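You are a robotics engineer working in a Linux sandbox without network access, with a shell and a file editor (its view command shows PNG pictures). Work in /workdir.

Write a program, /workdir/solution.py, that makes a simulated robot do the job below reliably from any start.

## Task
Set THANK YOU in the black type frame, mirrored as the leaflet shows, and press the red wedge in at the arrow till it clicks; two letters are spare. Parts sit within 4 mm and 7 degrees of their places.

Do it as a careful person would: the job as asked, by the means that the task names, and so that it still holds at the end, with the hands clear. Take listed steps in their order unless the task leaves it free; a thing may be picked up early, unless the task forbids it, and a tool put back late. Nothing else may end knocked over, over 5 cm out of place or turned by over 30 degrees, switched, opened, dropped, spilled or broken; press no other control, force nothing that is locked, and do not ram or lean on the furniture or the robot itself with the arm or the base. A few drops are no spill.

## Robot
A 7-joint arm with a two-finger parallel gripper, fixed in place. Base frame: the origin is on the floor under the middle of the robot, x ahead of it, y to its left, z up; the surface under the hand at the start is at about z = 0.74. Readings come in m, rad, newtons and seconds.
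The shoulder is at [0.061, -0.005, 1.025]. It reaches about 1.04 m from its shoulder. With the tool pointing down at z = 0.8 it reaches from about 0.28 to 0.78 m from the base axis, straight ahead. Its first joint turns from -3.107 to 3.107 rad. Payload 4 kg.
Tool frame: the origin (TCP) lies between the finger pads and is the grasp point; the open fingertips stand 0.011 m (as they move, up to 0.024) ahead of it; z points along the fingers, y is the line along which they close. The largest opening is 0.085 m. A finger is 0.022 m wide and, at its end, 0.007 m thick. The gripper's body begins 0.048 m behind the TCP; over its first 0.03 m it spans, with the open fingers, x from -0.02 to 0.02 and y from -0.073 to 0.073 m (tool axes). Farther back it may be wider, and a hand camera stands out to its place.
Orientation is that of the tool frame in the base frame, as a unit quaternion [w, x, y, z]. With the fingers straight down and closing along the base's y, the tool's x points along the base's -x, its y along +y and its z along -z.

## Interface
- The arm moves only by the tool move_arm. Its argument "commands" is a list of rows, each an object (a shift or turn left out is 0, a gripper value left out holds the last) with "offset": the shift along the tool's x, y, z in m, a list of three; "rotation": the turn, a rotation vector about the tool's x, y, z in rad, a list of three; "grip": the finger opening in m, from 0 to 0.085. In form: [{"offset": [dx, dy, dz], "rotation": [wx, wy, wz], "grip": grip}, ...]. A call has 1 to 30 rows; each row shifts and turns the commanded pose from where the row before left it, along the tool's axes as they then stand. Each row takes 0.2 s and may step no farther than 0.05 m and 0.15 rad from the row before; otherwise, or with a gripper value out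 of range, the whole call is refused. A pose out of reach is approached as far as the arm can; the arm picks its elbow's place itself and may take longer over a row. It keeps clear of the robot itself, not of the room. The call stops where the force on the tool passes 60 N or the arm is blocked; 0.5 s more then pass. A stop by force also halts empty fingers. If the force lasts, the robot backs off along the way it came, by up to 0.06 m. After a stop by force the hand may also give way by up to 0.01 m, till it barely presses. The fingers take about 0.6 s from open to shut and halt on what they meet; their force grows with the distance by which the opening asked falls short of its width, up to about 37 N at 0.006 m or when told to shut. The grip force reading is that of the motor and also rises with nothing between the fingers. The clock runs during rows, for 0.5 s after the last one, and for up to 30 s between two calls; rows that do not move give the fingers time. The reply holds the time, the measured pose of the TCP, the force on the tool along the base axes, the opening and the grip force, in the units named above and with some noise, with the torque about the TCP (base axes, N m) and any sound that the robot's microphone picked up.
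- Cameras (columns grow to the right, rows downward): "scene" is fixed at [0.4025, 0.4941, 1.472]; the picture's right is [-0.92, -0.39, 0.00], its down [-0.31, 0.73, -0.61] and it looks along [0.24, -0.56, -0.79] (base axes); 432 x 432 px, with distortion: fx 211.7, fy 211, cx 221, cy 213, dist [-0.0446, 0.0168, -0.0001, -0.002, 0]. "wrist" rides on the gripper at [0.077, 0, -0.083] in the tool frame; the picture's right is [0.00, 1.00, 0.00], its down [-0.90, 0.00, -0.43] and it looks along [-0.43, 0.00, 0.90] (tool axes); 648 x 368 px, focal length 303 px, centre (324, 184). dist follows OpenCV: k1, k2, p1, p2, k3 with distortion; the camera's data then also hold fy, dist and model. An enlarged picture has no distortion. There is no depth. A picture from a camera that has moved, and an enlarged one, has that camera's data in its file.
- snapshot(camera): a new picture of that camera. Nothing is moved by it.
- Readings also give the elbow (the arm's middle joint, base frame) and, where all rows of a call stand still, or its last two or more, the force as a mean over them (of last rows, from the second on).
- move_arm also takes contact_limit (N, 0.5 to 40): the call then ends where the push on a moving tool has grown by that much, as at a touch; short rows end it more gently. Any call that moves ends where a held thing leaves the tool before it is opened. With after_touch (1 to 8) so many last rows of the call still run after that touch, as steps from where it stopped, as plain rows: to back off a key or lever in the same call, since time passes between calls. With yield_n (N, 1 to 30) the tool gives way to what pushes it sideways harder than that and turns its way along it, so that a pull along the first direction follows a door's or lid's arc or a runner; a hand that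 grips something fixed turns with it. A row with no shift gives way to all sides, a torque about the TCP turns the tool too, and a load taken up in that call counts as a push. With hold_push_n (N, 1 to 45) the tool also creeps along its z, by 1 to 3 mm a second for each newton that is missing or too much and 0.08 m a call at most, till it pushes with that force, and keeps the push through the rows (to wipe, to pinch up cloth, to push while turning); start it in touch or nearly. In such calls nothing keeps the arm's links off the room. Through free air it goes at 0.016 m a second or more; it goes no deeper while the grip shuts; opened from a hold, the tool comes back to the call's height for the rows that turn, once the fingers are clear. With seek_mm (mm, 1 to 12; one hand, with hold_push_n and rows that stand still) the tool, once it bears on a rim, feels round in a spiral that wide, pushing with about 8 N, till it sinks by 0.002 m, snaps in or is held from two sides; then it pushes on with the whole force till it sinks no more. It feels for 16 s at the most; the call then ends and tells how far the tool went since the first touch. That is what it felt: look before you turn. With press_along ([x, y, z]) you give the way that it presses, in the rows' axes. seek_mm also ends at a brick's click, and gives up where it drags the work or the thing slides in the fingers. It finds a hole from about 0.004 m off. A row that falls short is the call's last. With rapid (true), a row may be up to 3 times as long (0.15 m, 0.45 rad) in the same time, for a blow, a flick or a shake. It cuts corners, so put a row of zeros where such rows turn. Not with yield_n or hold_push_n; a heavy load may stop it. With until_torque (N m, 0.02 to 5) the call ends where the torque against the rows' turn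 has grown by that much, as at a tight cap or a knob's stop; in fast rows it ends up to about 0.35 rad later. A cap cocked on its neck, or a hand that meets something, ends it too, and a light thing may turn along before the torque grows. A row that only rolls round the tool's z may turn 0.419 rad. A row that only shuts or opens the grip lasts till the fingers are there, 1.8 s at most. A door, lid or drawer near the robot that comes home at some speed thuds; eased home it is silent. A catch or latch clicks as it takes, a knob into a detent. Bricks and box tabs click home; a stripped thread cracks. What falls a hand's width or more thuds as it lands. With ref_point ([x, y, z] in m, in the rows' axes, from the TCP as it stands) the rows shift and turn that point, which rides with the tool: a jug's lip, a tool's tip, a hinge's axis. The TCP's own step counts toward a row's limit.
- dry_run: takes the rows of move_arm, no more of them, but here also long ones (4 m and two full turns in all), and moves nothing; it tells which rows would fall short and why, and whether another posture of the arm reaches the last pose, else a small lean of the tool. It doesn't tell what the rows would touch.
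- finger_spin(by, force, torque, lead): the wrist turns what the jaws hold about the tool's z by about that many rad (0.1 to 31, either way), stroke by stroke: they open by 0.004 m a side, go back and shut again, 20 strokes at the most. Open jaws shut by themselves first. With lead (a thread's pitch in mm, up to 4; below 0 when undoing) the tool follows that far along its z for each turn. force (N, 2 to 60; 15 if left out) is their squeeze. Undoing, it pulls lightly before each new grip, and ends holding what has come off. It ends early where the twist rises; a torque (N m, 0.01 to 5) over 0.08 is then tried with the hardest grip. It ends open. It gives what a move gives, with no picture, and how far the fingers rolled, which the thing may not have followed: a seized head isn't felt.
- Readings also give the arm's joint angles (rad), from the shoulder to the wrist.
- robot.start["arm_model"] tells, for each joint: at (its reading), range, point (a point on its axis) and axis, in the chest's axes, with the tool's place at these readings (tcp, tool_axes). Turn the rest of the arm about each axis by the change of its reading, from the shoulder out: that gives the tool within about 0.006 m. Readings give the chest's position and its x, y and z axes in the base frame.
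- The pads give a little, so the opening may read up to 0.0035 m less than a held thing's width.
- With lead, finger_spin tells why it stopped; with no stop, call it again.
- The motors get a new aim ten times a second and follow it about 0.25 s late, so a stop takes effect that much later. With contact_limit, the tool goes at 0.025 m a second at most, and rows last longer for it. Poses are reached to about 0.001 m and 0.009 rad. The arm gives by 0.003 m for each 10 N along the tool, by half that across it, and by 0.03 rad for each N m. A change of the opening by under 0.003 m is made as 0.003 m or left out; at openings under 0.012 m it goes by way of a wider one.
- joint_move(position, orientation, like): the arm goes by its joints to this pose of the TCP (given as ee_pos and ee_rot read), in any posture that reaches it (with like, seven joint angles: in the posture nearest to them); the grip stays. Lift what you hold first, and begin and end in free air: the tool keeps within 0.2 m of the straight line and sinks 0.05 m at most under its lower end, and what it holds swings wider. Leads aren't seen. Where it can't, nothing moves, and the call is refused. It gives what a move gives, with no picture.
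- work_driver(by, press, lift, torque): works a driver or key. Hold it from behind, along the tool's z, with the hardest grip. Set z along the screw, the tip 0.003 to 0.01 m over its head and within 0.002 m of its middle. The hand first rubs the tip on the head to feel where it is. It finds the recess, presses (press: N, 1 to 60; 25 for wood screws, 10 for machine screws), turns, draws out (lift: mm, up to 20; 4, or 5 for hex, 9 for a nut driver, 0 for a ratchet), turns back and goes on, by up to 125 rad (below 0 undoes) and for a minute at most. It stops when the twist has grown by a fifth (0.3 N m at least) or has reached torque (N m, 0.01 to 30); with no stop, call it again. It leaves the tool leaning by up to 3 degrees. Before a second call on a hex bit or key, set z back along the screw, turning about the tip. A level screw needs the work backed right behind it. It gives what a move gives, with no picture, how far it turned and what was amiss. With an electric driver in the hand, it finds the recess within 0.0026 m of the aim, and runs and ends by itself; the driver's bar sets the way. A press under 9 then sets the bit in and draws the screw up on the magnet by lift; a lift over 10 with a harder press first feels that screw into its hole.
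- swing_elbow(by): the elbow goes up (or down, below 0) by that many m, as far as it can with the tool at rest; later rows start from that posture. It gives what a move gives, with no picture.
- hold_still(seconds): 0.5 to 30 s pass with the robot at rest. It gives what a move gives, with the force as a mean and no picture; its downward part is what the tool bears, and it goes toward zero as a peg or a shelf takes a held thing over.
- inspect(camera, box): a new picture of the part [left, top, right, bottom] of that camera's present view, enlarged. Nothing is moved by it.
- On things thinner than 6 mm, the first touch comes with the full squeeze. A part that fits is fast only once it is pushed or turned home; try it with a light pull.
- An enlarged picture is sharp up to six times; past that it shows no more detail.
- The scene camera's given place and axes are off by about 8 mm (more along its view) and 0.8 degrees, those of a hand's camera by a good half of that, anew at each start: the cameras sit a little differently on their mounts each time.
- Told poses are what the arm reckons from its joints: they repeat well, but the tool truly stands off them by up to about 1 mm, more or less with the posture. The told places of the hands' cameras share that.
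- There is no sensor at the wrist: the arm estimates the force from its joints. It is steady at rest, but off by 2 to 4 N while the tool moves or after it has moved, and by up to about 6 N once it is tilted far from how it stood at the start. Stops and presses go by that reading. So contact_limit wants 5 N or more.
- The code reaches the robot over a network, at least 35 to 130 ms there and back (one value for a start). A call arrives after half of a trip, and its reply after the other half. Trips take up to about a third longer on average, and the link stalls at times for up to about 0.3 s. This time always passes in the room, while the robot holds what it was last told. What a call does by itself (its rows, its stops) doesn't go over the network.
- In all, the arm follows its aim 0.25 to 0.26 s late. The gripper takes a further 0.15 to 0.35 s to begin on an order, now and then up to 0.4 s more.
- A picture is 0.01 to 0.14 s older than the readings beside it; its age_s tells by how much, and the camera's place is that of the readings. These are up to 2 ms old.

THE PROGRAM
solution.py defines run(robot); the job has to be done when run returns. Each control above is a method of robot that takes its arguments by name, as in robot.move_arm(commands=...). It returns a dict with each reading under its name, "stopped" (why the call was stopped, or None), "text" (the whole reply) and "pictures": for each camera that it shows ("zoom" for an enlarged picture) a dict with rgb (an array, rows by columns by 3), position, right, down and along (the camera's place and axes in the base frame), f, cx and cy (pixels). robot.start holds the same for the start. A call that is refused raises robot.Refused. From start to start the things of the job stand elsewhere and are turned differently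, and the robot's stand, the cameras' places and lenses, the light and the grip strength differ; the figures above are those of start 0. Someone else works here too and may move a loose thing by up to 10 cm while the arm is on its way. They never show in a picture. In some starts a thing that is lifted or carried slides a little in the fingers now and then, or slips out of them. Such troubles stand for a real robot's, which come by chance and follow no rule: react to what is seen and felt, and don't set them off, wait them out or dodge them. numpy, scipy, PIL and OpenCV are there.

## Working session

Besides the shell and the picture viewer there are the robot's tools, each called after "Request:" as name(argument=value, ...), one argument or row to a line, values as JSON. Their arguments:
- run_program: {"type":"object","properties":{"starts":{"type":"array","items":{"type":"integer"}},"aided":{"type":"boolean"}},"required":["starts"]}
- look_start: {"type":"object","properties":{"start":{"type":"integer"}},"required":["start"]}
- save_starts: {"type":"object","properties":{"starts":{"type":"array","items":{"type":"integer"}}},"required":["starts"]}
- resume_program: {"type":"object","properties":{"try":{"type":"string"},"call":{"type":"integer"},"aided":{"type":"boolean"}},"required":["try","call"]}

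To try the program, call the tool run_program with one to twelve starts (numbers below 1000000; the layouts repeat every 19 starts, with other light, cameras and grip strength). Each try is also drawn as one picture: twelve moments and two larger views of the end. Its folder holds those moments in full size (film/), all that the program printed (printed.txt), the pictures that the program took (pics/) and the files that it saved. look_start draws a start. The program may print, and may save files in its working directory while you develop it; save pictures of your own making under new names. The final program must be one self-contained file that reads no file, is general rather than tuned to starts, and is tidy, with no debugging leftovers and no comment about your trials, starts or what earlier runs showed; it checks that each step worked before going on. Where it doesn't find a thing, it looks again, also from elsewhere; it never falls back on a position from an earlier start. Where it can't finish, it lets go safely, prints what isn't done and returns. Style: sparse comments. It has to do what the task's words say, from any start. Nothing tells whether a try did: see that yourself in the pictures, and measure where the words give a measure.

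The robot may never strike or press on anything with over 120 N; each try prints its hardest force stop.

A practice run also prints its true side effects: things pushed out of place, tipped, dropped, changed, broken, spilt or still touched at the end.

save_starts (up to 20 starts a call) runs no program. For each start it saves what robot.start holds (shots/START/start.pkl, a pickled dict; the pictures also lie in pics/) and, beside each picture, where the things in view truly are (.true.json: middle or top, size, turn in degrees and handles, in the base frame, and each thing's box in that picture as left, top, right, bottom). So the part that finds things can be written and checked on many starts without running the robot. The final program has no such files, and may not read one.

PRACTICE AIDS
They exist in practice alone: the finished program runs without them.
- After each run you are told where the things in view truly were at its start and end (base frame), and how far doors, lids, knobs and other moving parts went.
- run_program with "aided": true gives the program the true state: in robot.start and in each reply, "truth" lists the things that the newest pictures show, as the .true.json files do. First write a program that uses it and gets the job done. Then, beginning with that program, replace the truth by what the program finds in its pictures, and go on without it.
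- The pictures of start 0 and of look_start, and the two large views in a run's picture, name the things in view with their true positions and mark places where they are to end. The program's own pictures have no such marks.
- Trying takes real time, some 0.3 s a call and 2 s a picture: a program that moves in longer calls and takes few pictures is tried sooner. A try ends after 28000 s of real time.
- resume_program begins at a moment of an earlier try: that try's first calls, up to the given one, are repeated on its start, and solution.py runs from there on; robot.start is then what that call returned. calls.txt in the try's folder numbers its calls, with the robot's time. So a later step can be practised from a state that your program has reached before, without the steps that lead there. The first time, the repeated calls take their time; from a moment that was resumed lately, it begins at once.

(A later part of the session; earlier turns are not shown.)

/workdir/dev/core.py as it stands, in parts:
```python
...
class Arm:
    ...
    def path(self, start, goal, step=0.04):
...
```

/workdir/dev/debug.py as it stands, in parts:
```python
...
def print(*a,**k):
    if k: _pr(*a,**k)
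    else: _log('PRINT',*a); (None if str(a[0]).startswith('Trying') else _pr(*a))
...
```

Request:
run_program(
  starts=[300,301,302,303,304,305,306,307,308,309,310,311],
  aided=false,
)

```text
start 300: the program ran to its end; ended at 872 s after 530 calls; force stops 0; side effects: none; picture: runs/046_start300/film.png
truly, at the start (base frame, m): letter t type block middle [0.739, -0.277, 0.762], turned 69.0 degrees; letter h type block middle [0.75, -0.115, 0.762], turned -159.0 degrees; letter a type block middle [0.667, -0.453, 0.762], turned 174.0 degrees; letter n type block middle [0.603, 0.223, 0.762], turned -121.0 degrees; letter k type block middle [0.729, 0.073, 0.762], turned -116.0 degrees; heart type block middle [0.68, -0.35, 0.762], turned -83.0 degrees; letter y type block middle [0.75, 0.001, 0.762], turned 108.0 degrees; letter o type block middle [0.751, -0.462, 0.762], turned -171.0 degrees; letter u type block middle [0.726, 0.184, 0.762], turned 151.0 degrees; heart type block middle [0.687, -0.016, 0.762], turned 176.0 degrees; spacing bar middle [0.467, 0.055, 0.758], turned 12.0 degrees; spacing bar middle [0.441, -0.334, 0.755], turned 124.0 degrees; red locking wedge middle [0.534, -0.276, 0.757], turned 179.0 degrees
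truly, at the end (base frame, m): letter t type block middle [0.652, -0.182, 0.767], turned -90.0 degrees; letter h type block middle [0.652, -0.158, 0.767], turned -90.0 degrees; letter a type block middle [0.652, -0.134, 0.767], turned -90.0 degrees; letter n type block middle [0.652, -0.11, 0.767], turned -90.0 degrees; letter k type block middle [0.652, -0.086, 0.767], turned -90.0 degrees; heart type block middle [0.608, -0.182, 0.767], turned -90.0 degrees; letter y type block middle [0.608, -0.158, 0.767], turned -90.0 degrees; letter o type block middle [0.608, -0.134, 0.767], turned 90.0 degrees; letter u type block middle [0.608, -0.11, 0.767], turned -90.0 degrees; heart type block middle [0.608, -0.086, 0.767], turned -90.0 degrees; spacing bar middle [0.586, -0.134, 0.763], turned 90.0 degrees; spacing bar middle [0.63, -0.134, 0.763], turned 90.0 degrees; red locking wedge middle [0.571, -0.135, 0.766], turned 91.0 degrees; black type frame middle [0.615, -0.135, 0.758], turned -90.0 degrees; green project board middle [0.615, -0.135, 0.745], turned -90.0 degrees; letter v type block middle [0.68, -0.28, 0.762], turned -85.0 degrees
Trying again: A is no longer where it was
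THANK YOU is set and the wedge has clicked in.

start 301: the program ran to its end; ended at 1096 s after 628 calls; force stops 0; side effects: none; picture: runs/046_start301/film.png
truly, at the start (base frame, m): letter t type block middle [0.677, -0.014, 0.762], turned -2.0 degrees; letter h type block middle [0.749, -0.002, 0.762], turned -58.0 degrees; letter n type block middle [0.733, 0.104, 0.762], turned 4.0 degrees; letter k type block middle [0.728, -0.285, 0.762], turned 164.0 degrees; heart type block middle [0.664, -0.347, 0.762], turned 172.0 degrees; letter y type block middle [0.731, -0.108, 0.762], turned 140.0 degrees; letter o type block middle [0.708, -0.494, 0.762], turned -92.0 degrees; letter u type block middle [0.587, 0.241, 0.762], turned 72.0 degrees; heart type block middle [0.747, 0.052, 0.762], turned 164.0 degrees; spacing bar middle [0.476, 0.111, 0.758], turned 148.0 degrees; spacing bar middle [0.5, -0.265, 0.758], turned 158.0 degrees; red locking wedge middle [0.465, -0.034, 0.757], turned 154.0 degrees; black type frame middle [0.615, -0.135, 0.758], turned -90.0 degrees; letter e type block middle [0.605, -0.35, 0.762], turned -94.0 degrees; green project board middle [0.615, -0.135, 0.745], turned -90.0 degrees; letter v type block middle [0.68, -0.28, 0.762], turned -85.0 degrees
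truly, at the end (base frame, m): letter t type block middle [0.652, -0.183, 0.767], turned -90.0 degrees; letter h type block middle [0.652, -0.158, 0.767], turned -90.0 degrees; letter a type block middle [0.652, -0.134, 0.767], turned -90.0 degrees; letter n type block middle [0.652, -0.11, 0.767], turned 90.0 degrees; letter k type block middle [0.652, -0.086, 0.767], turned -90.0 degrees; heart type block middle [0.608, -0.182, 0.767], turned -90.0 degrees; letter y type block middle [0.608, -0.158, 0.767], turned -90.0 degrees; letter o type block middle [0.608, -0.134, 0.767], turned 90.0 degrees; letter u type block middle [0.608, -0.11, 0.767], turned -90.0 degrees; heart type block middle [0.608, -0.086, 0.767], turned -90.0 degrees; spacing bar middle [0.586, -0.134, 0.763], turned 90.0 degrees; spacing bar middle [0.63, -0.135, 0.763], turned 90.0 degrees; red locking wedge middle [0.571, -0.135, 0.766], turned -90.0 degrees; black type frame middle [0.615, -0.135, 0.758], turned -90.0 degrees; green project board middle [0.615, -0.135, 0.745], turned -90.0 degrees; letter v type block middle [0.68, -0.28, 0.762], turned -85.0 degrees
Trying again: stopped in row 3: the held thing left the tool
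Trying again: stopped in row 18: the held thing left the tool
Trying again: stopped in row 26: the held thing left the tool
Trying again: bar is no longer where it was
THANK YOU is set and the wedge has clicked in.

start 302: the program ran to its end; ended at 1342 s after 664 calls; force stops 0; side effects: none; picture: runs/046_start302/film.png
truly, at the start (base frame, m): letter t type block middle [0.725, -0.211, 0.762], turned 3.0 degrees; letter h type block middle [0.758, -0.054, 0.762], turned 179.0 degrees; letter a type block middle [0.72, -0.337, 0.762], turned 4.0 degrees; letter n type block middle [0.802, 0.267, 0.755], turned 80.0 degrees; letter k type block middle [0.761, 0.153, 0.762], turned 159.0 degrees; heart type block middle [0.754, -0.099, 0.762], turned -14.0 degrees; letter y type block middle [0.732, 0.094, 0.762], turned -123.0 degrees; letter o type block middle [0.662, -0.264, 0.762], turned 140.0 degrees; letter u type block middle [0.674, 0.292, 0.762], turned 65.0 degrees; heart type block middle [0.6, 0.09, 0.762], turned 148.0 degrees; spacing bar middle [0.476, 0.07, 0.758], turned 51.0 degrees; spacing bar middle [0.468, -0.213, 0.758], turned -147.0 degrees; red locking wedge middle [0.466, -0.079, 0.757], turned 51.0 degrees; letter e type block middle [0.605, -0.25, 0.762], turned -94.0 degrees
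truly, at the end (base frame, m): letter t type block middle [0.652, -0.082, 0.767], turned -90.0 degrees; letter h type block middle [0.652, -0.058, 0.767], turned 90.0 degrees; letter a type block middle [0.652, -0.034, 0.767], turned -90.0 degrees; letter n type block middle [0.652, -0.01, 0.767], turned -90.0 degrees; letter k type block middle [0.652, 0.014, 0.767], turned -90.0 degrees; heart type block middle [0.608, -0.082, 0.767], turned -90.0 degrees; letter y type block middle [0.608, -0.058, 0.767], turned -90.0 degrees; letter o type block middle [0.608, -0.034, 0.767], turned 90.0 degrees; letter u type block middle [0.608, -0.01, 0.767], turned -90.0 degrees; heart type block middle [0.608, 0.014, 0.767], turned -90.0 degrees; spacing bar middle [0.586, -0.034, 0.763], turned 90.0 degrees; spacing bar middle [0.63, -0.034, 0.763], turned -90.0 degrees; red locking wedge middle [0.571, -0.035, 0.766], turned -90.0 degrees; black type frame middle [0.615, -0.035, 0.758], turned -90.0 degrees; green project board middle [0.615, -0.035, 0.745], turned -90.0 degrees; letter v type block middle [0.68, -0.18, 0.762], turned -85.0 degrees
THANK YOU is set and the wedge has clicked in.

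start 303: the program ran to its end; ended at 929 s after 541 calls; force stops 0; side effects: none; picture: runs/046_start303/film.png
truly, at the start (base frame, m): letter t type block middle [0.654, -0.3, 0.762], turned 64.0 degrees; letter h type block middle [0.719, 0.003, 0.762], turned 12.0 degrees; letter a type block middle [0.712, -0.406, 0.762], turned 175.0 degrees; letter n type block middle [0.584, 0.268, 0.762], turned 29.0 degrees; letter k type block middle [0.75, 0.083, 0.762], turned 17.0 degrees; heart type block middle [0.752, -0.105, 0.762], turned -100.0 degrees; letter y type block middle [0.576, 0.102, 0.762], turned -109.0 degrees; letter o type block middle [0.715, -0.36, 0.762], turned -113.0 degrees; letter u type block middle [0.748, 0.179, 0.762], turned 79.0 degrees; heart type block middle [0.601, -0.197, 0.762], turned -96.0 degrees; spacing bar middle [0.467, 0.084, 0.758], turned -72.0 degrees; spacing bar middle [0.503, -0.246, 0.758], turned -32.0 degrees; red locking wedge middle [0.424, -0.094, 0.747], turned -75.0 degrees; black type frame middle [0.615, -0.085, 0.758], turned -90.0 degrees; green project board middle [0.615, -0.085, 0.745], turned -90.0 degrees
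truly, at the end (base frame, m): letter t type block middle [0.653, -0.133, 0.767], turned -90.0 degrees; letter h type block middle [0.653, -0.108, 0.767], turned 90.0 degrees; letter a type block middle [0.653, -0.084, 0.767], turned -90.0 degrees; letter n type block middle [0.653, -0.06, 0.767], turned 90.0 degrees; letter k type block middle [0.653, -0.036, 0.767], turned -90.0 degrees; heart type block middle [0.609, -0.132, 0.767], turned -90.0 degrees; letter y type block middle [0.609, -0.108, 0.767], turned -90.0 degrees; letter o type block middle [0.609, -0.084, 0.767], turned 90.0 degrees; letter u type block middle [0.609, -0.06, 0.767], turned -90.0 degrees; heart type block middle [0.609, -0.036, 0.767], turned -90.0 degrees; spacing bar middle [0.587, -0.084, 0.763], turned -90.0 degrees; spacing bar middle [0.631, -0.085, 0.763], turned -90.0 degrees; red locking wedge middle [0.571, -0.085, 0.766], turned 90.0 degrees; black type frame middle [0.616, -0.085, 0.758], turned -90.0 degrees; green project board middle [0.615, -0.085, 0.745], turned -90.0 degrees; letter v type block middle [0.68, -0.23, 0.762], turned -85.0 degrees
THANK YOU is set and the wedge has clicked in.

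start 304: the program ran to its end; ended at 995 s after 573 calls; force stops 0; side effects: none; picture: runs/046_start304/film.png
truly, at the start (base frame, m): letter t type block middle [0.573, -0.011, 0.762], turned 79.0 degrees; letter h type block middle [0.652, 0.085, 0.762], turned 177.0 degrees; letter a type block middle [0.727, -0.4, 0.762], turned 61.0 degrees; letter n type block middle [0.632, 0.246, 0.762], turned 58.0 degrees; letter k type block middle [0.714, 0.0, 0.762], turned -126.0 degrees; heart type block middle [0.755, -0.301, 0.762], turned 73.0 degrees; letter y type block middle [0.736, -0.174, 0.762], turned 148.0 degrees; letter o type block middle [0.662, -0.379, 0.762], turned 118.0 degrees; letter u type block middle [0.701, 0.105, 0.762], turned 55.0 degrees; heart type block middle [0.754, -0.229, 0.762], turned -108.0 degrees; spacing bar middle [0.439, 0.033, 0.755], turned 55.0 degrees; spacing bar middle [0.42, -0.349, 0.747], turned 111.0 degrees; red locking wedge middle [0.44, -0.078, 0.753], turned 131.0 degrees; black type frame middle [0.615, -0.135, 0.758], turned -90.0 degrees; green project board middle [0.615, -0.135, 0.745], turned -90.0 degrees
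truly, at the end (base frame, m): letter t type block middle [0.652, -0.182, 0.767], turned -90.0 degrees; letter h type block middle [0.652, -0.158, 0.767], turned 90.0 degrees; letter a type block middle [0.652, -0.134, 0.767], turned -90.0 degrees; letter n type block middle [0.652, -0.11, 0.767], turned 90.0 degrees; letter k type block middle [0.652, -0.086, 0.767], turned -90.0 degrees; heart type block middle [0.608, -0.182, 0.767], turned -90.0 degrees; letter y type block middle [0.608, -0.158, 0.767], turned -90.0 degrees; letter o type block middle [0.608, -0.134, 0.767], turned 90.0 degrees; letter u type block middle [0.608, -0.11, 0.767], turned -90.0 degrees; heart type block middle [0.608, -0.086, 0.767], turned -90.0 degrees; spacing bar middle [0.586, -0.134, 0.763], turned 90.0 degrees; spacing bar middle [0.63, -0.134, 0.763], turned -90.0 degrees; red locking wedge middle [0.571, -0.135, 0.766], turned 90.0 degrees; black type frame middle [0.615, -0.135, 0.758], turned -90.0 degrees; green project board middle [0.615, -0.135, 0.745], turned -90.0 degrees; letter v type block middle [0.68, -0.28, 0.762], turned -85.0 degrees
Trying again: stopped in row 3: the held thing left the tool
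THANK YOU is set and the wedge has clicked in.

start 305: the program ran to its end; ended at 774 s after 456 calls; force stops 0; side effects: none; picture: runs/046_start305/film.png
truly, at the start (base frame, m): letter t type block middle [0.7, -0.126, 0.762], turned -26.0 degrees; letter h type block middle [0.65, 0.219, 0.762], turned 89.0 degrees; letter a type block middle [0.7, -0.204, 0.762], turned -2.0 degrees; letter n type block middle [0.685, 0.422, 0.762], turned 16.0 degrees; letter k type block middle [0.71, 0.185, 0.762], turned 83.0 degrees; heart type block middle [0.713, 0.024, 0.762], turned -2.0 degrees; letter y type block middle [0.57, 0.271, 0.762], turned -92.0 degrees; letter o type block middle [0.689, -0.274, 0.762], turned -133.0 degrees; letter u type block middle [0.652, 0.368, 0.762], turned -75.0 degrees; heart type block middle [0.741, -0.06, 0.762], turned 119.0 degrees; spacing bar middle [0.547, 0.401, 0.758], turned 149.0 degrees; spacing bar middle [0.449, -0.2, 0.757], turned 32.0 degrees; red locking wedge middle [0.537, -0.054, 0.757], turned 8.0 degrees; letter e type block middle [0.605, -0.15, 0.762], turned -94.0 degrees; letter v type block middle [0.68, -0.08, 0.762], turned -85.0 degrees; black type frame middle [0.615, 0.065, 0.758], turned -90.0 degrees
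truly, at the end (base frame, m): letter t type block middle [0.652, 0.018, 0.767], turned -90.0 degrees; letter h type block middle [0.652, 0.042, 0.767], turned 90.0 degrees; letter a type block middle [0.652, 0.066, 0.767], turned -90.0 degrees; letter n type block middle [0.652, 0.09, 0.767], turned -90.0 degrees; letter k type block middle [0.652, 0.114, 0.767], turned -90.0 degrees; heart type block middle [0.608, 0.114, 0.767], turned -90.0 degrees; letter y type block middle [0.608, 0.042, 0.767], turned -90.0 degrees; letter o type block middle [0.608, 0.066, 0.767], turned -90.0 degrees; letter u type block middle [0.608, 0.09, 0.767], turned -90.0 degrees; heart type block middle [0.608, 0.018, 0.767], turned -90.0 degrees; spacing bar middle [0.63, 0.066, 0.763], turned 90.0 degrees; spacing bar middle [0.586, 0.066, 0.763], turned 90.0 degrees; red locking wedge middle [0.571, 0.065, 0.766], turned 90.0 degrees; black type frame middle [0.615, 0.065, 0.758], turned -90.0 degrees; green project board middle [0.615, 0.065, 0.745], turned -90.0 degrees; letter v type block middle [0.68, -0.08, 0.762], turned -85.0 degrees
THANK YOU is set and the wedge has clicked in.

start 306: the program ran to its end; ended at 875 s after 520 calls; force stops 0; side effects: none; picture: runs/046_start306/film.png
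truly, at the start (base frame, m): letter t type block middle [0.717, -0.177, 0.762], turned -97.0 degrees; letter h type block middle [0.744, 0.028, 0.762], turned -77.0 degrees; letter a type block middle [0.682, -0.459, 0.762], turned 33.0 degrees; letter n type block middle [0.605, 0.245, 0.762], turned 14.0 degrees; letter k type block middle [0.65, -0.024, 0.762], turned 137.0 degrees; heart type block middle [0.756, -0.331, 0.762], turned -77.0 degrees; letter y type block middle [0.605, 0.08, 0.762], turned -88.0 degrees; letter o type block middle [0.766, -0.441, 0.762], turned -74.0 degrees; letter u type block middle [0.624, 0.196, 0.762], turned -75.0 degrees; heart type block middle [0.729, -0.021, 0.762], turned 158.0 degrees; spacing bar middle [0.497, 0.003, 0.758], turned -108.0 degrees; spacing bar middle [0.559, -0.507, 0.758], turned 77.0 degrees; red locking wedge middle [0.502, -0.208, 0.757], turned -106.0 degrees; black type frame middle [0.615, -0.135, 0.758], turned -90.0 degrees; green project board middle [0.615, -0.135, 0.745], turned -90.0 degrees; letter e type block middle [0.605, -0.35, 0.762], turned -94.0 degrees
truly, at the end (base frame, m): letter t type block middle [0.652, -0.183, 0.767], turned -90.0 degrees; letter h type block middle [0.652, -0.158, 0.767], turned -90.0 degrees; letter a type block middle [0.652, -0.134, 0.767], turned -90.0 degrees; letter n type block middle [0.652, -0.11, 0.767], turned 90.0 degrees; letter k type block middle [0.652, -0.086, 0.767], turned -90.0 degrees; heart type block middle [0.608, -0.182, 0.767], turned -90.0 degrees; letter y type block middle [0.608, -0.158, 0.767], turned -90.0 degrees; letter o type block middle [0.608, -0.134, 0.767], turned -90.0 degrees; letter u type block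 middle [0.608, -0.11, 0.767], turned -90.0 degrees; heart type block middle [0.608, -0.086, 0.767], turned -90.0 degrees; spacing bar middle [0.63, -0.135, 0.763], turned -90.0 degrees; spacing bar middle [0.586, -0.135, 0.763], turned 90.0 degrees; red locking wedge middle [0.571, -0.135, 0.766], turned 91.0 degrees; black type frame middle [0.615, -0.135, 0.758], turned -90.0 degrees; green project board middle [0.615, -0.135, 0.745], turned -90.0 degrees; letter v type block middle [0.68, -0.28, 0.762], turned -85.0 degrees
THANK YOU is set and the wedge has clicked in.

start 307: the program ran to its end; ended at 887 s after 512 calls; force stops 0; side effects: none; picture: runs/046_start307/film.png
truly, at the start (base frame, m): letter t type block middle [0.573, -0.356, 0.762], turned -122.0 degrees; letter h type block middle [0.74, -0.151, 0.762], turned 104.0 degrees; letter a type block middle [0.669, -0.542, 0.762], turned 149.0 degrees; letter n type block middle [0.607, 0.13, 0.762], turned -3.0 degrees; letter k type block middle [0.716, -0.099, 0.762], turned -118.0 degrees; heart type block middle [0.744, -0.392, 0.762], turned -91.0 degrees; letter y type block middle [0.709, -0.005, 0.762], turned -35.0 degrees; letter o type block middle [0.568, -0.546, 0.762], turned 91.0 degrees; letter u type block middle [0.69, 0.075, 0.762], turned 37.0 degrees; heart type block middle [0.605, -0.04, 0.762], turned -95.0 degrees; spacing bar middle [0.4, -0.119, 0.748], turned 43.0 degrees; spacing bar middle [0.437, -0.426, 0.754], turned -70.0 degrees; red locking wedge middle [0.485, -0.249, 0.757], turned 113.0 degrees; black type frame middle [0.615, -0.185, 0.758], turned -90.0 degrees; green project board middle [0.615, -0.185, 0.745], turned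 -90.0 degrees
truly, at the end (base frame, m): letter t type block middle [0.652, -0.233, 0.767], turned -90.0 degrees; letter h type block middle [0.652, -0.209, 0.767], turned 90.0 degrees; letter a type block middle [0.652, -0.184, 0.767], turned -90.0 degrees; letter n type block middle [0.652, -0.16, 0.767], turned -90.0 degrees; letter k type block middle [0.652, -0.136, 0.767], turned -90.0 degrees; heart type block middle [0.608, -0.232, 0.767], turned -90.0 degrees; letter y type block middle [0.608, -0.208, 0.767], turned -90.0 degrees; letter o type block middle [0.608, -0.184, 0.767], turned 90.0 degrees; letter u type block middle [0.608, -0.16, 0.767], turned -90.0 degrees; heart type block middle [0.608, -0.136, 0.767], turned -90.0 degrees; spacing bar middle [0.586, -0.185, 0.763], turned 90.0 degrees; spacing bar middle [0.63, -0.184, 0.763], turned -90.0 degrees; red locking wedge middle [0.571, -0.185, 0.766], turned 90.0 degrees; black type frame middle [0.615, -0.185, 0.758], turned -90.0 degrees; green project board middle [0.615, -0.185, 0.745], turned -90.0 degrees; letter v type block middle [0.68, -0.33, 0.762], turned -85.0 degrees
Trying again: T is no longer where it was
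THANK YOU is set and the wedge has clicked in.

start 308: the program ran to its end; ended at 1336 s after 747 calls; force stops 0; side effects: none; picture: runs/046_start308/film.png
truly, at the start (base frame, m): letter t type block middle [0.668, -0.202, 0.762], turned 106.0 degrees; letter h type block middle [0.733, 0.009, 0.762], turned -26.0 degrees; letter a type block middle [0.646, -0.367, 0.762], turned -50.0 degrees; letter n type block middle [0.736, 0.357, 0.762], turned 32.0 degrees; letter k type block middle [0.679, 0.121, 0.762], turned 178.0 degrees; heart type block middle [0.752, -0.096, 0.762], turned 21.0 degrees; letter y type block middle [0.647, 0.183, 0.762], turned -116.0 degrees; letter o type block middle [0.594, -0.332, 0.762], turned 27.0 degrees; letter u type block middle [0.642, 0.287, 0.762], turned 152.0 degrees; heart type block middle [0.757, 0.197, 0.762], turned -60.0 degrees; spacing bar middle [0.497, 0.206, 0.758], turned -159.0 degrees; spacing bar middle [0.408, 0.08, 0.748], turned -92.0 degrees; red locking wedge middle [0.536, -0.128, 0.757], turned 130.0 degrees; letter e type block middle [0.605, -0.2, 0.762], turned -94.0 degrees; letter v type block middle [0.68, -0.13, 0.762], turned -85.0 degrees; black type frame middle [0.615, 0.015, 0.758], turned -90.0 degrees
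truly, at the end (base frame, m): letter t type block middle [0.652, -0.032, 0.767], turned -90.0 degrees; letter h type block middle [0.652, -0.008, 0.767], turned -90.0 degrees; letter a type block middle [0.652, 0.016, 0.767], turned -90.0 degrees; letter n type block middle [0.652, 0.04, 0.767], turned -90.0 degrees; letter k type block middle [0.652, 0.064, 0.767], turned -90.0 degrees; heart type block middle [0.608, 0.064, 0.767], turned -90.0 degrees; letter y type block middle [0.608, -0.008, 0.767], turned -90.0 degrees; letter o type block middle [0.608, 0.016, 0.767], turned 90.0 degrees; letter u type block middle [0.608, 0.04, 0.767], turned -90.0 degrees; heart type block middle [0.608, -0.032, 0.767], turned -90.0 degrees; spacing bar middle [0.63, 0.016, 0.763], turned -90.0 degrees; spacing bar middle [0.586, 0.016, 0.763], turned -90.0 degrees; red locking wedge middle [0.571, 0.015, 0.766], turned -89.0 degrees; black type frame middle [0.615, 0.015, 0.758], turned -90.0 degrees; green project board middle [0.615, 0.015, 0.745], turned -90.0 degrees; letter v type block middle [0.68, -0.13, 0.762], turned -85.0 degrees
Trying again: heart is no longer where it was
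THANK YOU is set and the wedge has clicked in.

start 309: the program ran to its end; ended at 1095 s after 633 calls; force stops 0; side effects: none; picture: runs/046_start309/film.png
truly, at the start (base frame, m): letter t type block middle [0.737, -0.368, 0.762], turned 177.0 degrees; letter h type block middle [0.758, -0.107, 0.762], turned 159.0 degrees; letter a type block middle [0.613, -0.541, 0.762], turned -40.0 degrees; letter n type block middle [0.617, 0.127, 0.762], turned 136.0 degrees; letter k type block middle [0.738, 0.024, 0.762], turned 52.0 degrees; heart type block middle [0.694, -0.071, 0.762], turned -11.0 degrees; letter y type block middle [0.585, 0.017, 0.762], turned 54.0 degrees; letter o type block middle [0.708, -0.513, 0.762], turned 60.0 degrees; letter u type block middle [0.73, 0.078, 0.762], turned 131.0 degrees; heart type block middle [0.741, -0.033, 0.762], turned 58.0 degrees; spacing bar middle [0.436, -0.075, 0.755], turned -127.0 degrees; spacing bar middle [0.434, -0.295, 0.754], turned 60.0 degrees; red locking wedge middle [0.543, -0.043, 0.757], turned 16.0 degrees; black type frame middle [0.615, -0.185, 0.758], turned -90.0 degrees; green project board middle [0.615, -0.185, 0.745], turned -90.0 degrees; letter v type block middle [0.68, -0.33, 0.762], turned -85.0 degrees
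truly, at the end (base frame, m): letter t type block middle [0.652, -0.231, 0.767], turned -90.0 degrees; letter h type block middle [0.652, -0.207, 0.767], turned -90.0 degrees; letter a type block middle [0.652, -0.183, 0.767], turned -90.0 degrees; letter n type block middle [0.652, -0.159, 0.767], turned 90.0 degrees; letter k type block middle [0.652, -0.135, 0.767], turned -90.0 degrees; heart type block middle [0.608, -0.136, 0.767], turned -90.0 degrees; letter y type block middle [0.608, -0.208, 0.767], turned -90.0 degrees; letter o type block middle [0.608, -0.184, 0.767], turned -90.0 degrees; letter u type block middle [0.608, -0.16, 0.767], turned -90.0 degrees; heart type block middle [0.608, -0.232, 0.767], turned -90.0 degrees; spacing bar middle [0.586, -0.184, 0.763], turned 90.0 degrees; spacing bar middle [0.63, -0.184, 0.763], turned 90.0 degrees; red locking wedge middle [0.571, -0.185, 0.766], turned -90.0 degrees; black type frame middle [0.615, -0.184, 0.758], turned -90.0 degrees; green project board middle [0.615, -0.185, 0.745], turned -90.0 degrees; letter v type block middle [0.68, -0.33, 0.762], turned -85.0 degrees
Trying again: stopped in row 9: the held thing left the tool
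Trying again: N is no longer where it was
Trying again: stopped in row 8: the force on the tool changed by as much as was asked
Trying again: stopped in row 3: the held thing left the tool
THANK YOU is set and the wedge has clicked in.

start 310: the program ran to its end; ended at 960 s after 570 calls; force stops 0; side effects: none; picture: runs/046_start310/film.png
truly, at the start (base frame, m): letter t type block middle [0.584, -0.204, 0.762], turned 90.0 degrees; letter h type block middle [0.749, -0.068, 0.762], turned 117.0 degrees; letter a type block middle [0.732, -0.411, 0.762], turned -121.0 degrees; letter n type block middle [0.64, 0.28, 0.762], turned -7.0 degrees; letter k type block middle [0.736, -0.141, 0.762], turned -102.0 degrees; heart type block middle [0.741, -0.265, 0.762], turned 96.0 degrees; letter y type block middle [0.753, 0.024, 0.762], turned 150.0 degrees; letter o type block middle [0.598, -0.449, 0.762], turned 43.0 degrees; letter u type block middle [0.767, 0.21, 0.762], turned -158.0 degrees; heart type block middle [0.573, 0.046, 0.762], turned 15.0 degrees; spacing bar middle [0.544, 0.259, 0.758], turned -1.0 degrees; spacing bar middle [0.47, -0.221, 0.758], turned 172.0 degrees; red locking wedge middle [0.481, -0.144, 0.757], turned -19.0 degrees; black type frame middle [0.615, -0.085, 0.758], turned -90.0 degrees; green project board middle [0.615, -0.085, 0.745], turned -90.0 degrees; letter v type block middle [0.68, -0.23, 0.762], turned -85.0 degrees
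truly, at the end (base frame, m): letter t type block middle [0.652, -0.132, 0.767], turned -90.0 degrees; letter h type block middle [0.652, -0.108, 0.767], turned 90.0 degrees; letter a type block middle [0.652, -0.084, 0.767], turned -90.0 degrees; letter n type block middle [0.652, -0.06, 0.767], turned -90.0 degrees; letter k type block middle [0.652, -0.036, 0.767], turned -90.0 degrees; heart type block middle [0.608, -0.133, 0.767], turned -90.0 degrees; letter y type block middle [0.608, -0.108, 0.767], turned -90.0 degrees; letter o type block middle [0.608, -0.084, 0.767], turned 90.0 degrees; letter u type block middle [0.608, -0.06, 0.767], turned -90.0 degrees; heart type block middle [0.608, -0.036, 0.767], turned -90.0 degrees; spacing bar middle [0.586, -0.084, 0.763], turned -90.0 degrees; spacing bar middle [0.63, -0.084, 0.763], turned 90.0 degrees; red locking wedge middle [0.571, -0.085, 0.766], turned 90.0 degrees; black type frame middle [0.615, -0.085, 0.758], turned -90.0 degrees; green project board middle [0.615, -0.085, 0.745], turned -90.0 degrees; letter v type block middle [0.68, -0.23, 0.762], turned -85.0 degrees
Trying again: stopped in row 3: the held thing left the tool
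Trying again: Y has slid too far in the fingers
Trying again: stopped in row 7: the held thing left the tool
THANK YOU is set and the wedge has clicked in.

start 311: the program ran to its end; ended at 956 s after 539 calls; force stops 0; side effects: none; picture: runs/046_start311/film.png
truly, at the start (base frame, m): letter t type block middle [0.576, -0.348, 0.762], turned 130.0 degrees; letter h type block middle [0.735, -0.043, 0.762], turned 138.0 degrees; letter a type block middle [0.76, -0.458, 0.762], turned 171.0 degrees; letter n type block middle [0.609, 0.162, 0.762], turned 99.0 degrees; letter k type block middle [0.647, -0.033, 0.762], turned 177.0 degrees; heart type block middle [0.717, -0.279, 0.762], turned 146.0 degrees; letter y type block middle [0.597, -0.054, 0.762], turned -179.0 degrees; letter o type block middle [0.663, -0.47, 0.762], turned 173.0 degrees; letter u type block middle [0.651, 0.07, 0.762], turned 48.0 degrees; heart type block middle [0.753, -0.192, 0.762], turned 24.0 degrees; spacing bar middle [0.425, -0.085, 0.754], turned -41.0 degrees; spacing bar middle [0.491, -0.433, 0.758], turned -136.0 degrees; red locking wedge middle [0.434, -0.308, 0.747], turned -76.0 degrees; black type frame middle [0.615, -0.185, 0.758], turned -90.0 degrees; green project board middle [0.615, -0.185, 0.745], turned -90.0 degrees
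truly, at the end (base frame, m): letter t type block middle [0.652, -0.232, 0.767], turned -90.0 degrees; letter h type block middle [0.652, -0.208, 0.767], turned 90.0 degrees; letter a type block middle [0.652, -0.184, 0.767], turned -90.0 degrees; letter n type block middle [0.652, -0.16, 0.767], turned 90.0 degrees; letter k type block middle [0.652, -0.136, 0.767], turned -90.0 degrees; heart type block middle [0.608, -0.136, 0.767], turned -90.0 degrees; letter y type block middle [0.608, -0.208, 0.767], turned -90.0 degrees; letter o type block middle [0.608, -0.184, 0.767], turned 90.0 degrees; letter u type block middle [0.608, -0.16, 0.767], turned -90.0 degrees; heart type block middle [0.608, -0.233, 0.767], turned -90.0 degrees; spacing bar middle [0.586, -0.184, 0.763], turned 90.0 degrees; spacing bar middle [0.63, -0.184, 0.763], turned -90.0 degrees; red locking wedge middle [0.571, -0.184, 0.766], turned 90.0 degrees; black type frame middle [0.616, -0.184, 0.758], turned -90.0 degrees; green project board middle [0.615, -0.185, 0.745], turned -90.0 degrees; letter v type block middle [0.68, -0.33, 0.762], turned -85.0 degrees
Trying again: stopped in row 4: the held thing left the tool
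THANK YOU is set and the wedge has clicked in.
```

```bash
cd /workdir && cat dev/sheet.py; python3 - <<'E'
import glob,re,cv2,numpy as np,os
ims=[]
for s in range(300,312):
    d=f'runs/046_start{s}'
    p=sorted(glob.glob(d+'/pics/*_zoom.png'),key=lambda f:int(re.match(r'\d+',os.path.basename(f)).group()))
    im=cv2.imread(p[-1]); im=cv2.resize(im,(486,276))
    cv2.putText(im,str(s),(5,22),0,0.8,(255,255,255),2); ims.append(im)
    print(s,len(glob.glob(d+'/pics/*.png')),os.listdir(d))
cv2.imwrite('v/ends_046.png',np.vstack([np.hstack(ims[i:i+3]) for i in range(0,12,3)]))
E
head -30 runs/046_start308/calls.txt; cat runs/046_start309/printed.txt
```

```text
import sys,glob,os
from PIL import Image, ImageDraw
run,a,b=sys.argv[1],int(sys.argv[2]),int(sys.argv[3]); cols=int(sys.argv[4]) if len(sys.argv)>4 else 12
n=lambda f:int(os.path.basename(f).split('_')[0])
fs=[f for f in sorted(glob.glob(f'runs/{run}/pics/*.png'),key=n) if a<=n(f)<=b]
w=min(648,1944//cols); h=w*368//648
W=Image.new('RGB',(cols*w,((len(fs)-1)//cols+1)*h))
for i,f in enumerate(fs):
    im=Image.open(f).convert('RGB').resize((w,h),Image.LANCZOS)
    ImageDraw.Draw(im).text((2,2),str(n(f)),fill='yellow')
    W.paste(im,((i%cols)*w,(i//cols)*h))
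W.save(sys.argv[5] if len(sys.argv)>5 else 'v/t.png')
300 134 ['film', 'calls.txt', 'solution.py', 'printed.txt', 'pics', 'film.png']
301 161 ['film', 'calls.txt', 'solution.py', 'printed.txt', 'pics', 'film.png']
302 171 ['film', 'calls.txt', 'solution.py', 'printed.txt', 'pics', 'film.png']
303 135 ['film', 'calls.txt', 'solution.py', 'printed.txt', 'pics', 'film.png']
304 148 ['film', 'calls.txt', 'solution.py', 'printed.txt', 'pics', 'film.png']
305 118 ['film', 'calls.txt', 'solution.py', 'printed.txt', 'pics', 'film.png']
306 135 ['film', 'calls.txt', 'solution.py', 'printed.txt', 'pics', 'film.png']
307 134 ['film', 'calls.txt', 'solution.py', 'printed.txt', 'pics', 'film.png']
308 178 ['film', 'calls.txt', 'solution.py', 'printed.txt', 'pics', 'film.png']
309 164 ['film', 'calls.txt', 'solution.py', 'printed.txt', 'pics', 'film.png']
310 147 ['film', 'calls.txt', 'solution.py', 'printed.txt', 'pics', 'film.png']
311 137 ['film', 'calls.txt', 'solution.py', 'printed.txt', 'pics', 'film.png']
1 3.1 s move_arm
2 3.2 s snapshot
3 5.0 s move_arm
4 7.7 s move_arm
5 8.7 s move_arm
6 9.6 s move_arm
7 11.2 s move_arm
8 11.2 s snapshot
9 13.2 s move_arm
10 13.2 s snapshot
11 17.2 s move_arm
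12 17.2 s snapshot
13 19.3 s move_arm
14 19.4 s snapshot
15 23.3 s move_arm
16 26.1 s swing_elbow
17 26.1 s snapshot
18 28.1 s move_arm
19 28.1 s snapshot
20 33.8 s move_arm
21 33.8 s snapshot
22 36.4 s move_arm
23 36.4 s snapshot
24 39.0 s move_arm
25 39.0 s snapshot
26 41.2 s move_arm
27 41.2 s snapshot
28 43.6 s move_arm
29 43.6 s snapshot
30 46.1 s move_arm
Trying again: stopped in row 9: the held thing left the tool
Trying again: N is no longer where it was
Trying again: stopped in row 8: the force on the tool changed by as much as was asked
Trying again: stopped in row 3: the held thing left the tool
THANK YOU is set and the wedge has clicked in.
```

View /workdir/v/ends_046.png

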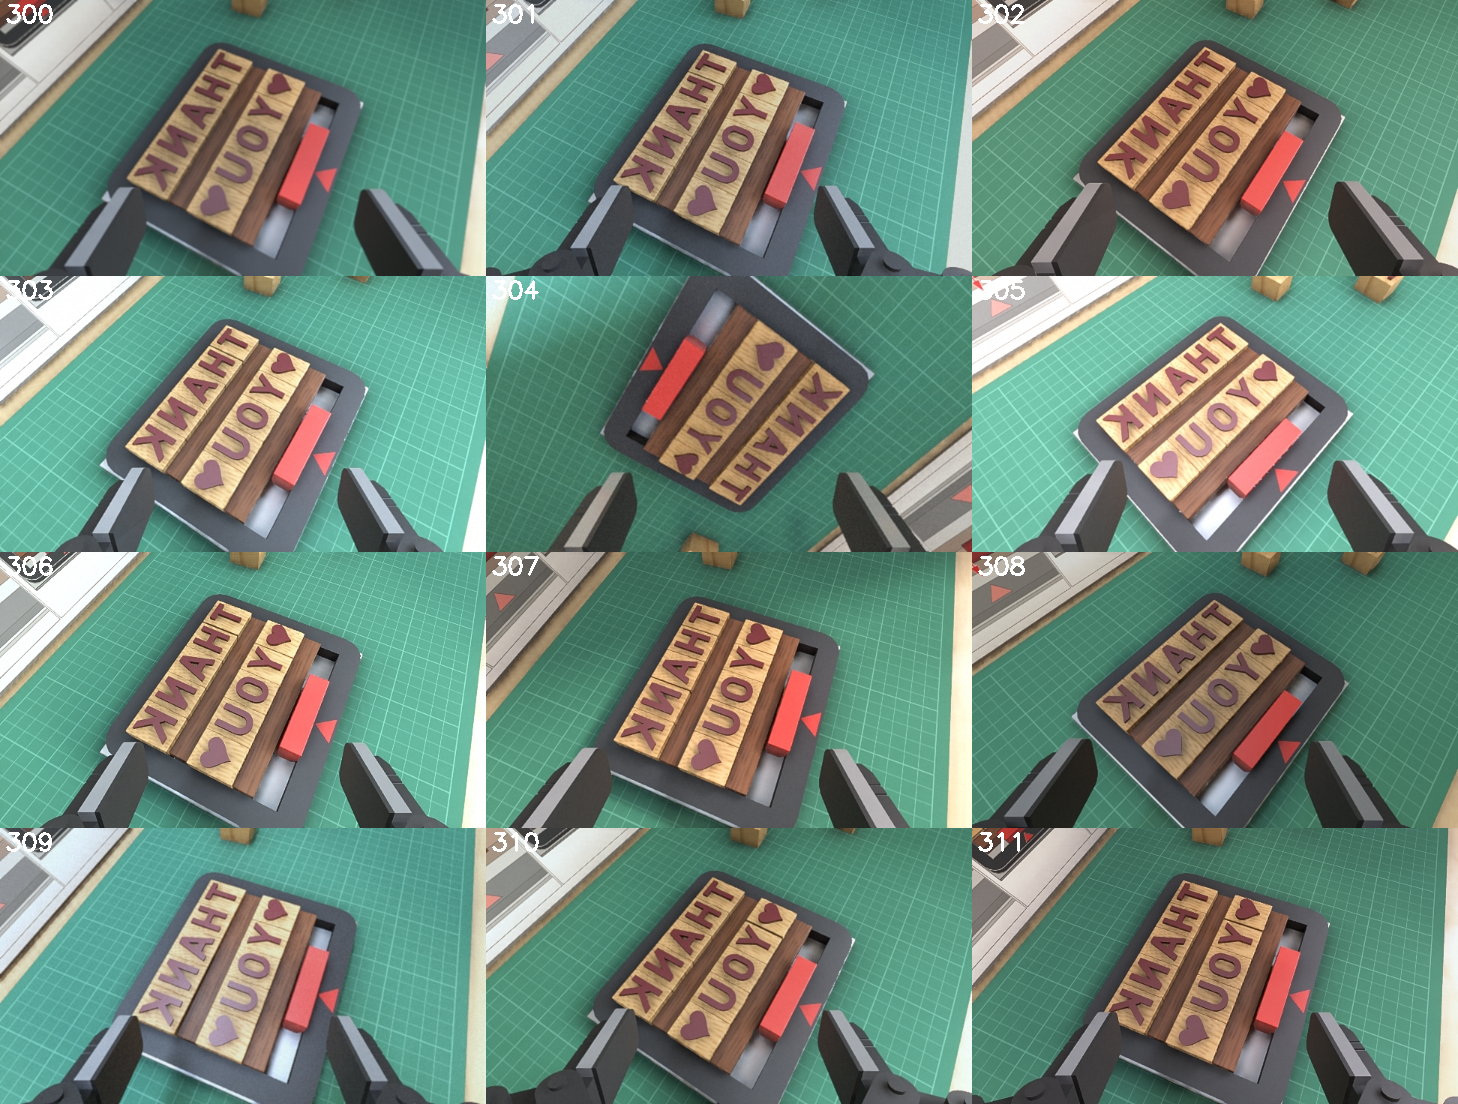

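```bash
cd /workdir && python3 dev/sheet.py 046_start302 0 999 14 v/s302.png && python3 dev/sheet.py 046_start308 0 999 14 v/s308.png && python3 dev/sheet.py 046_start309 0 999 14 v/s309.png
```

```text
(no output)
```

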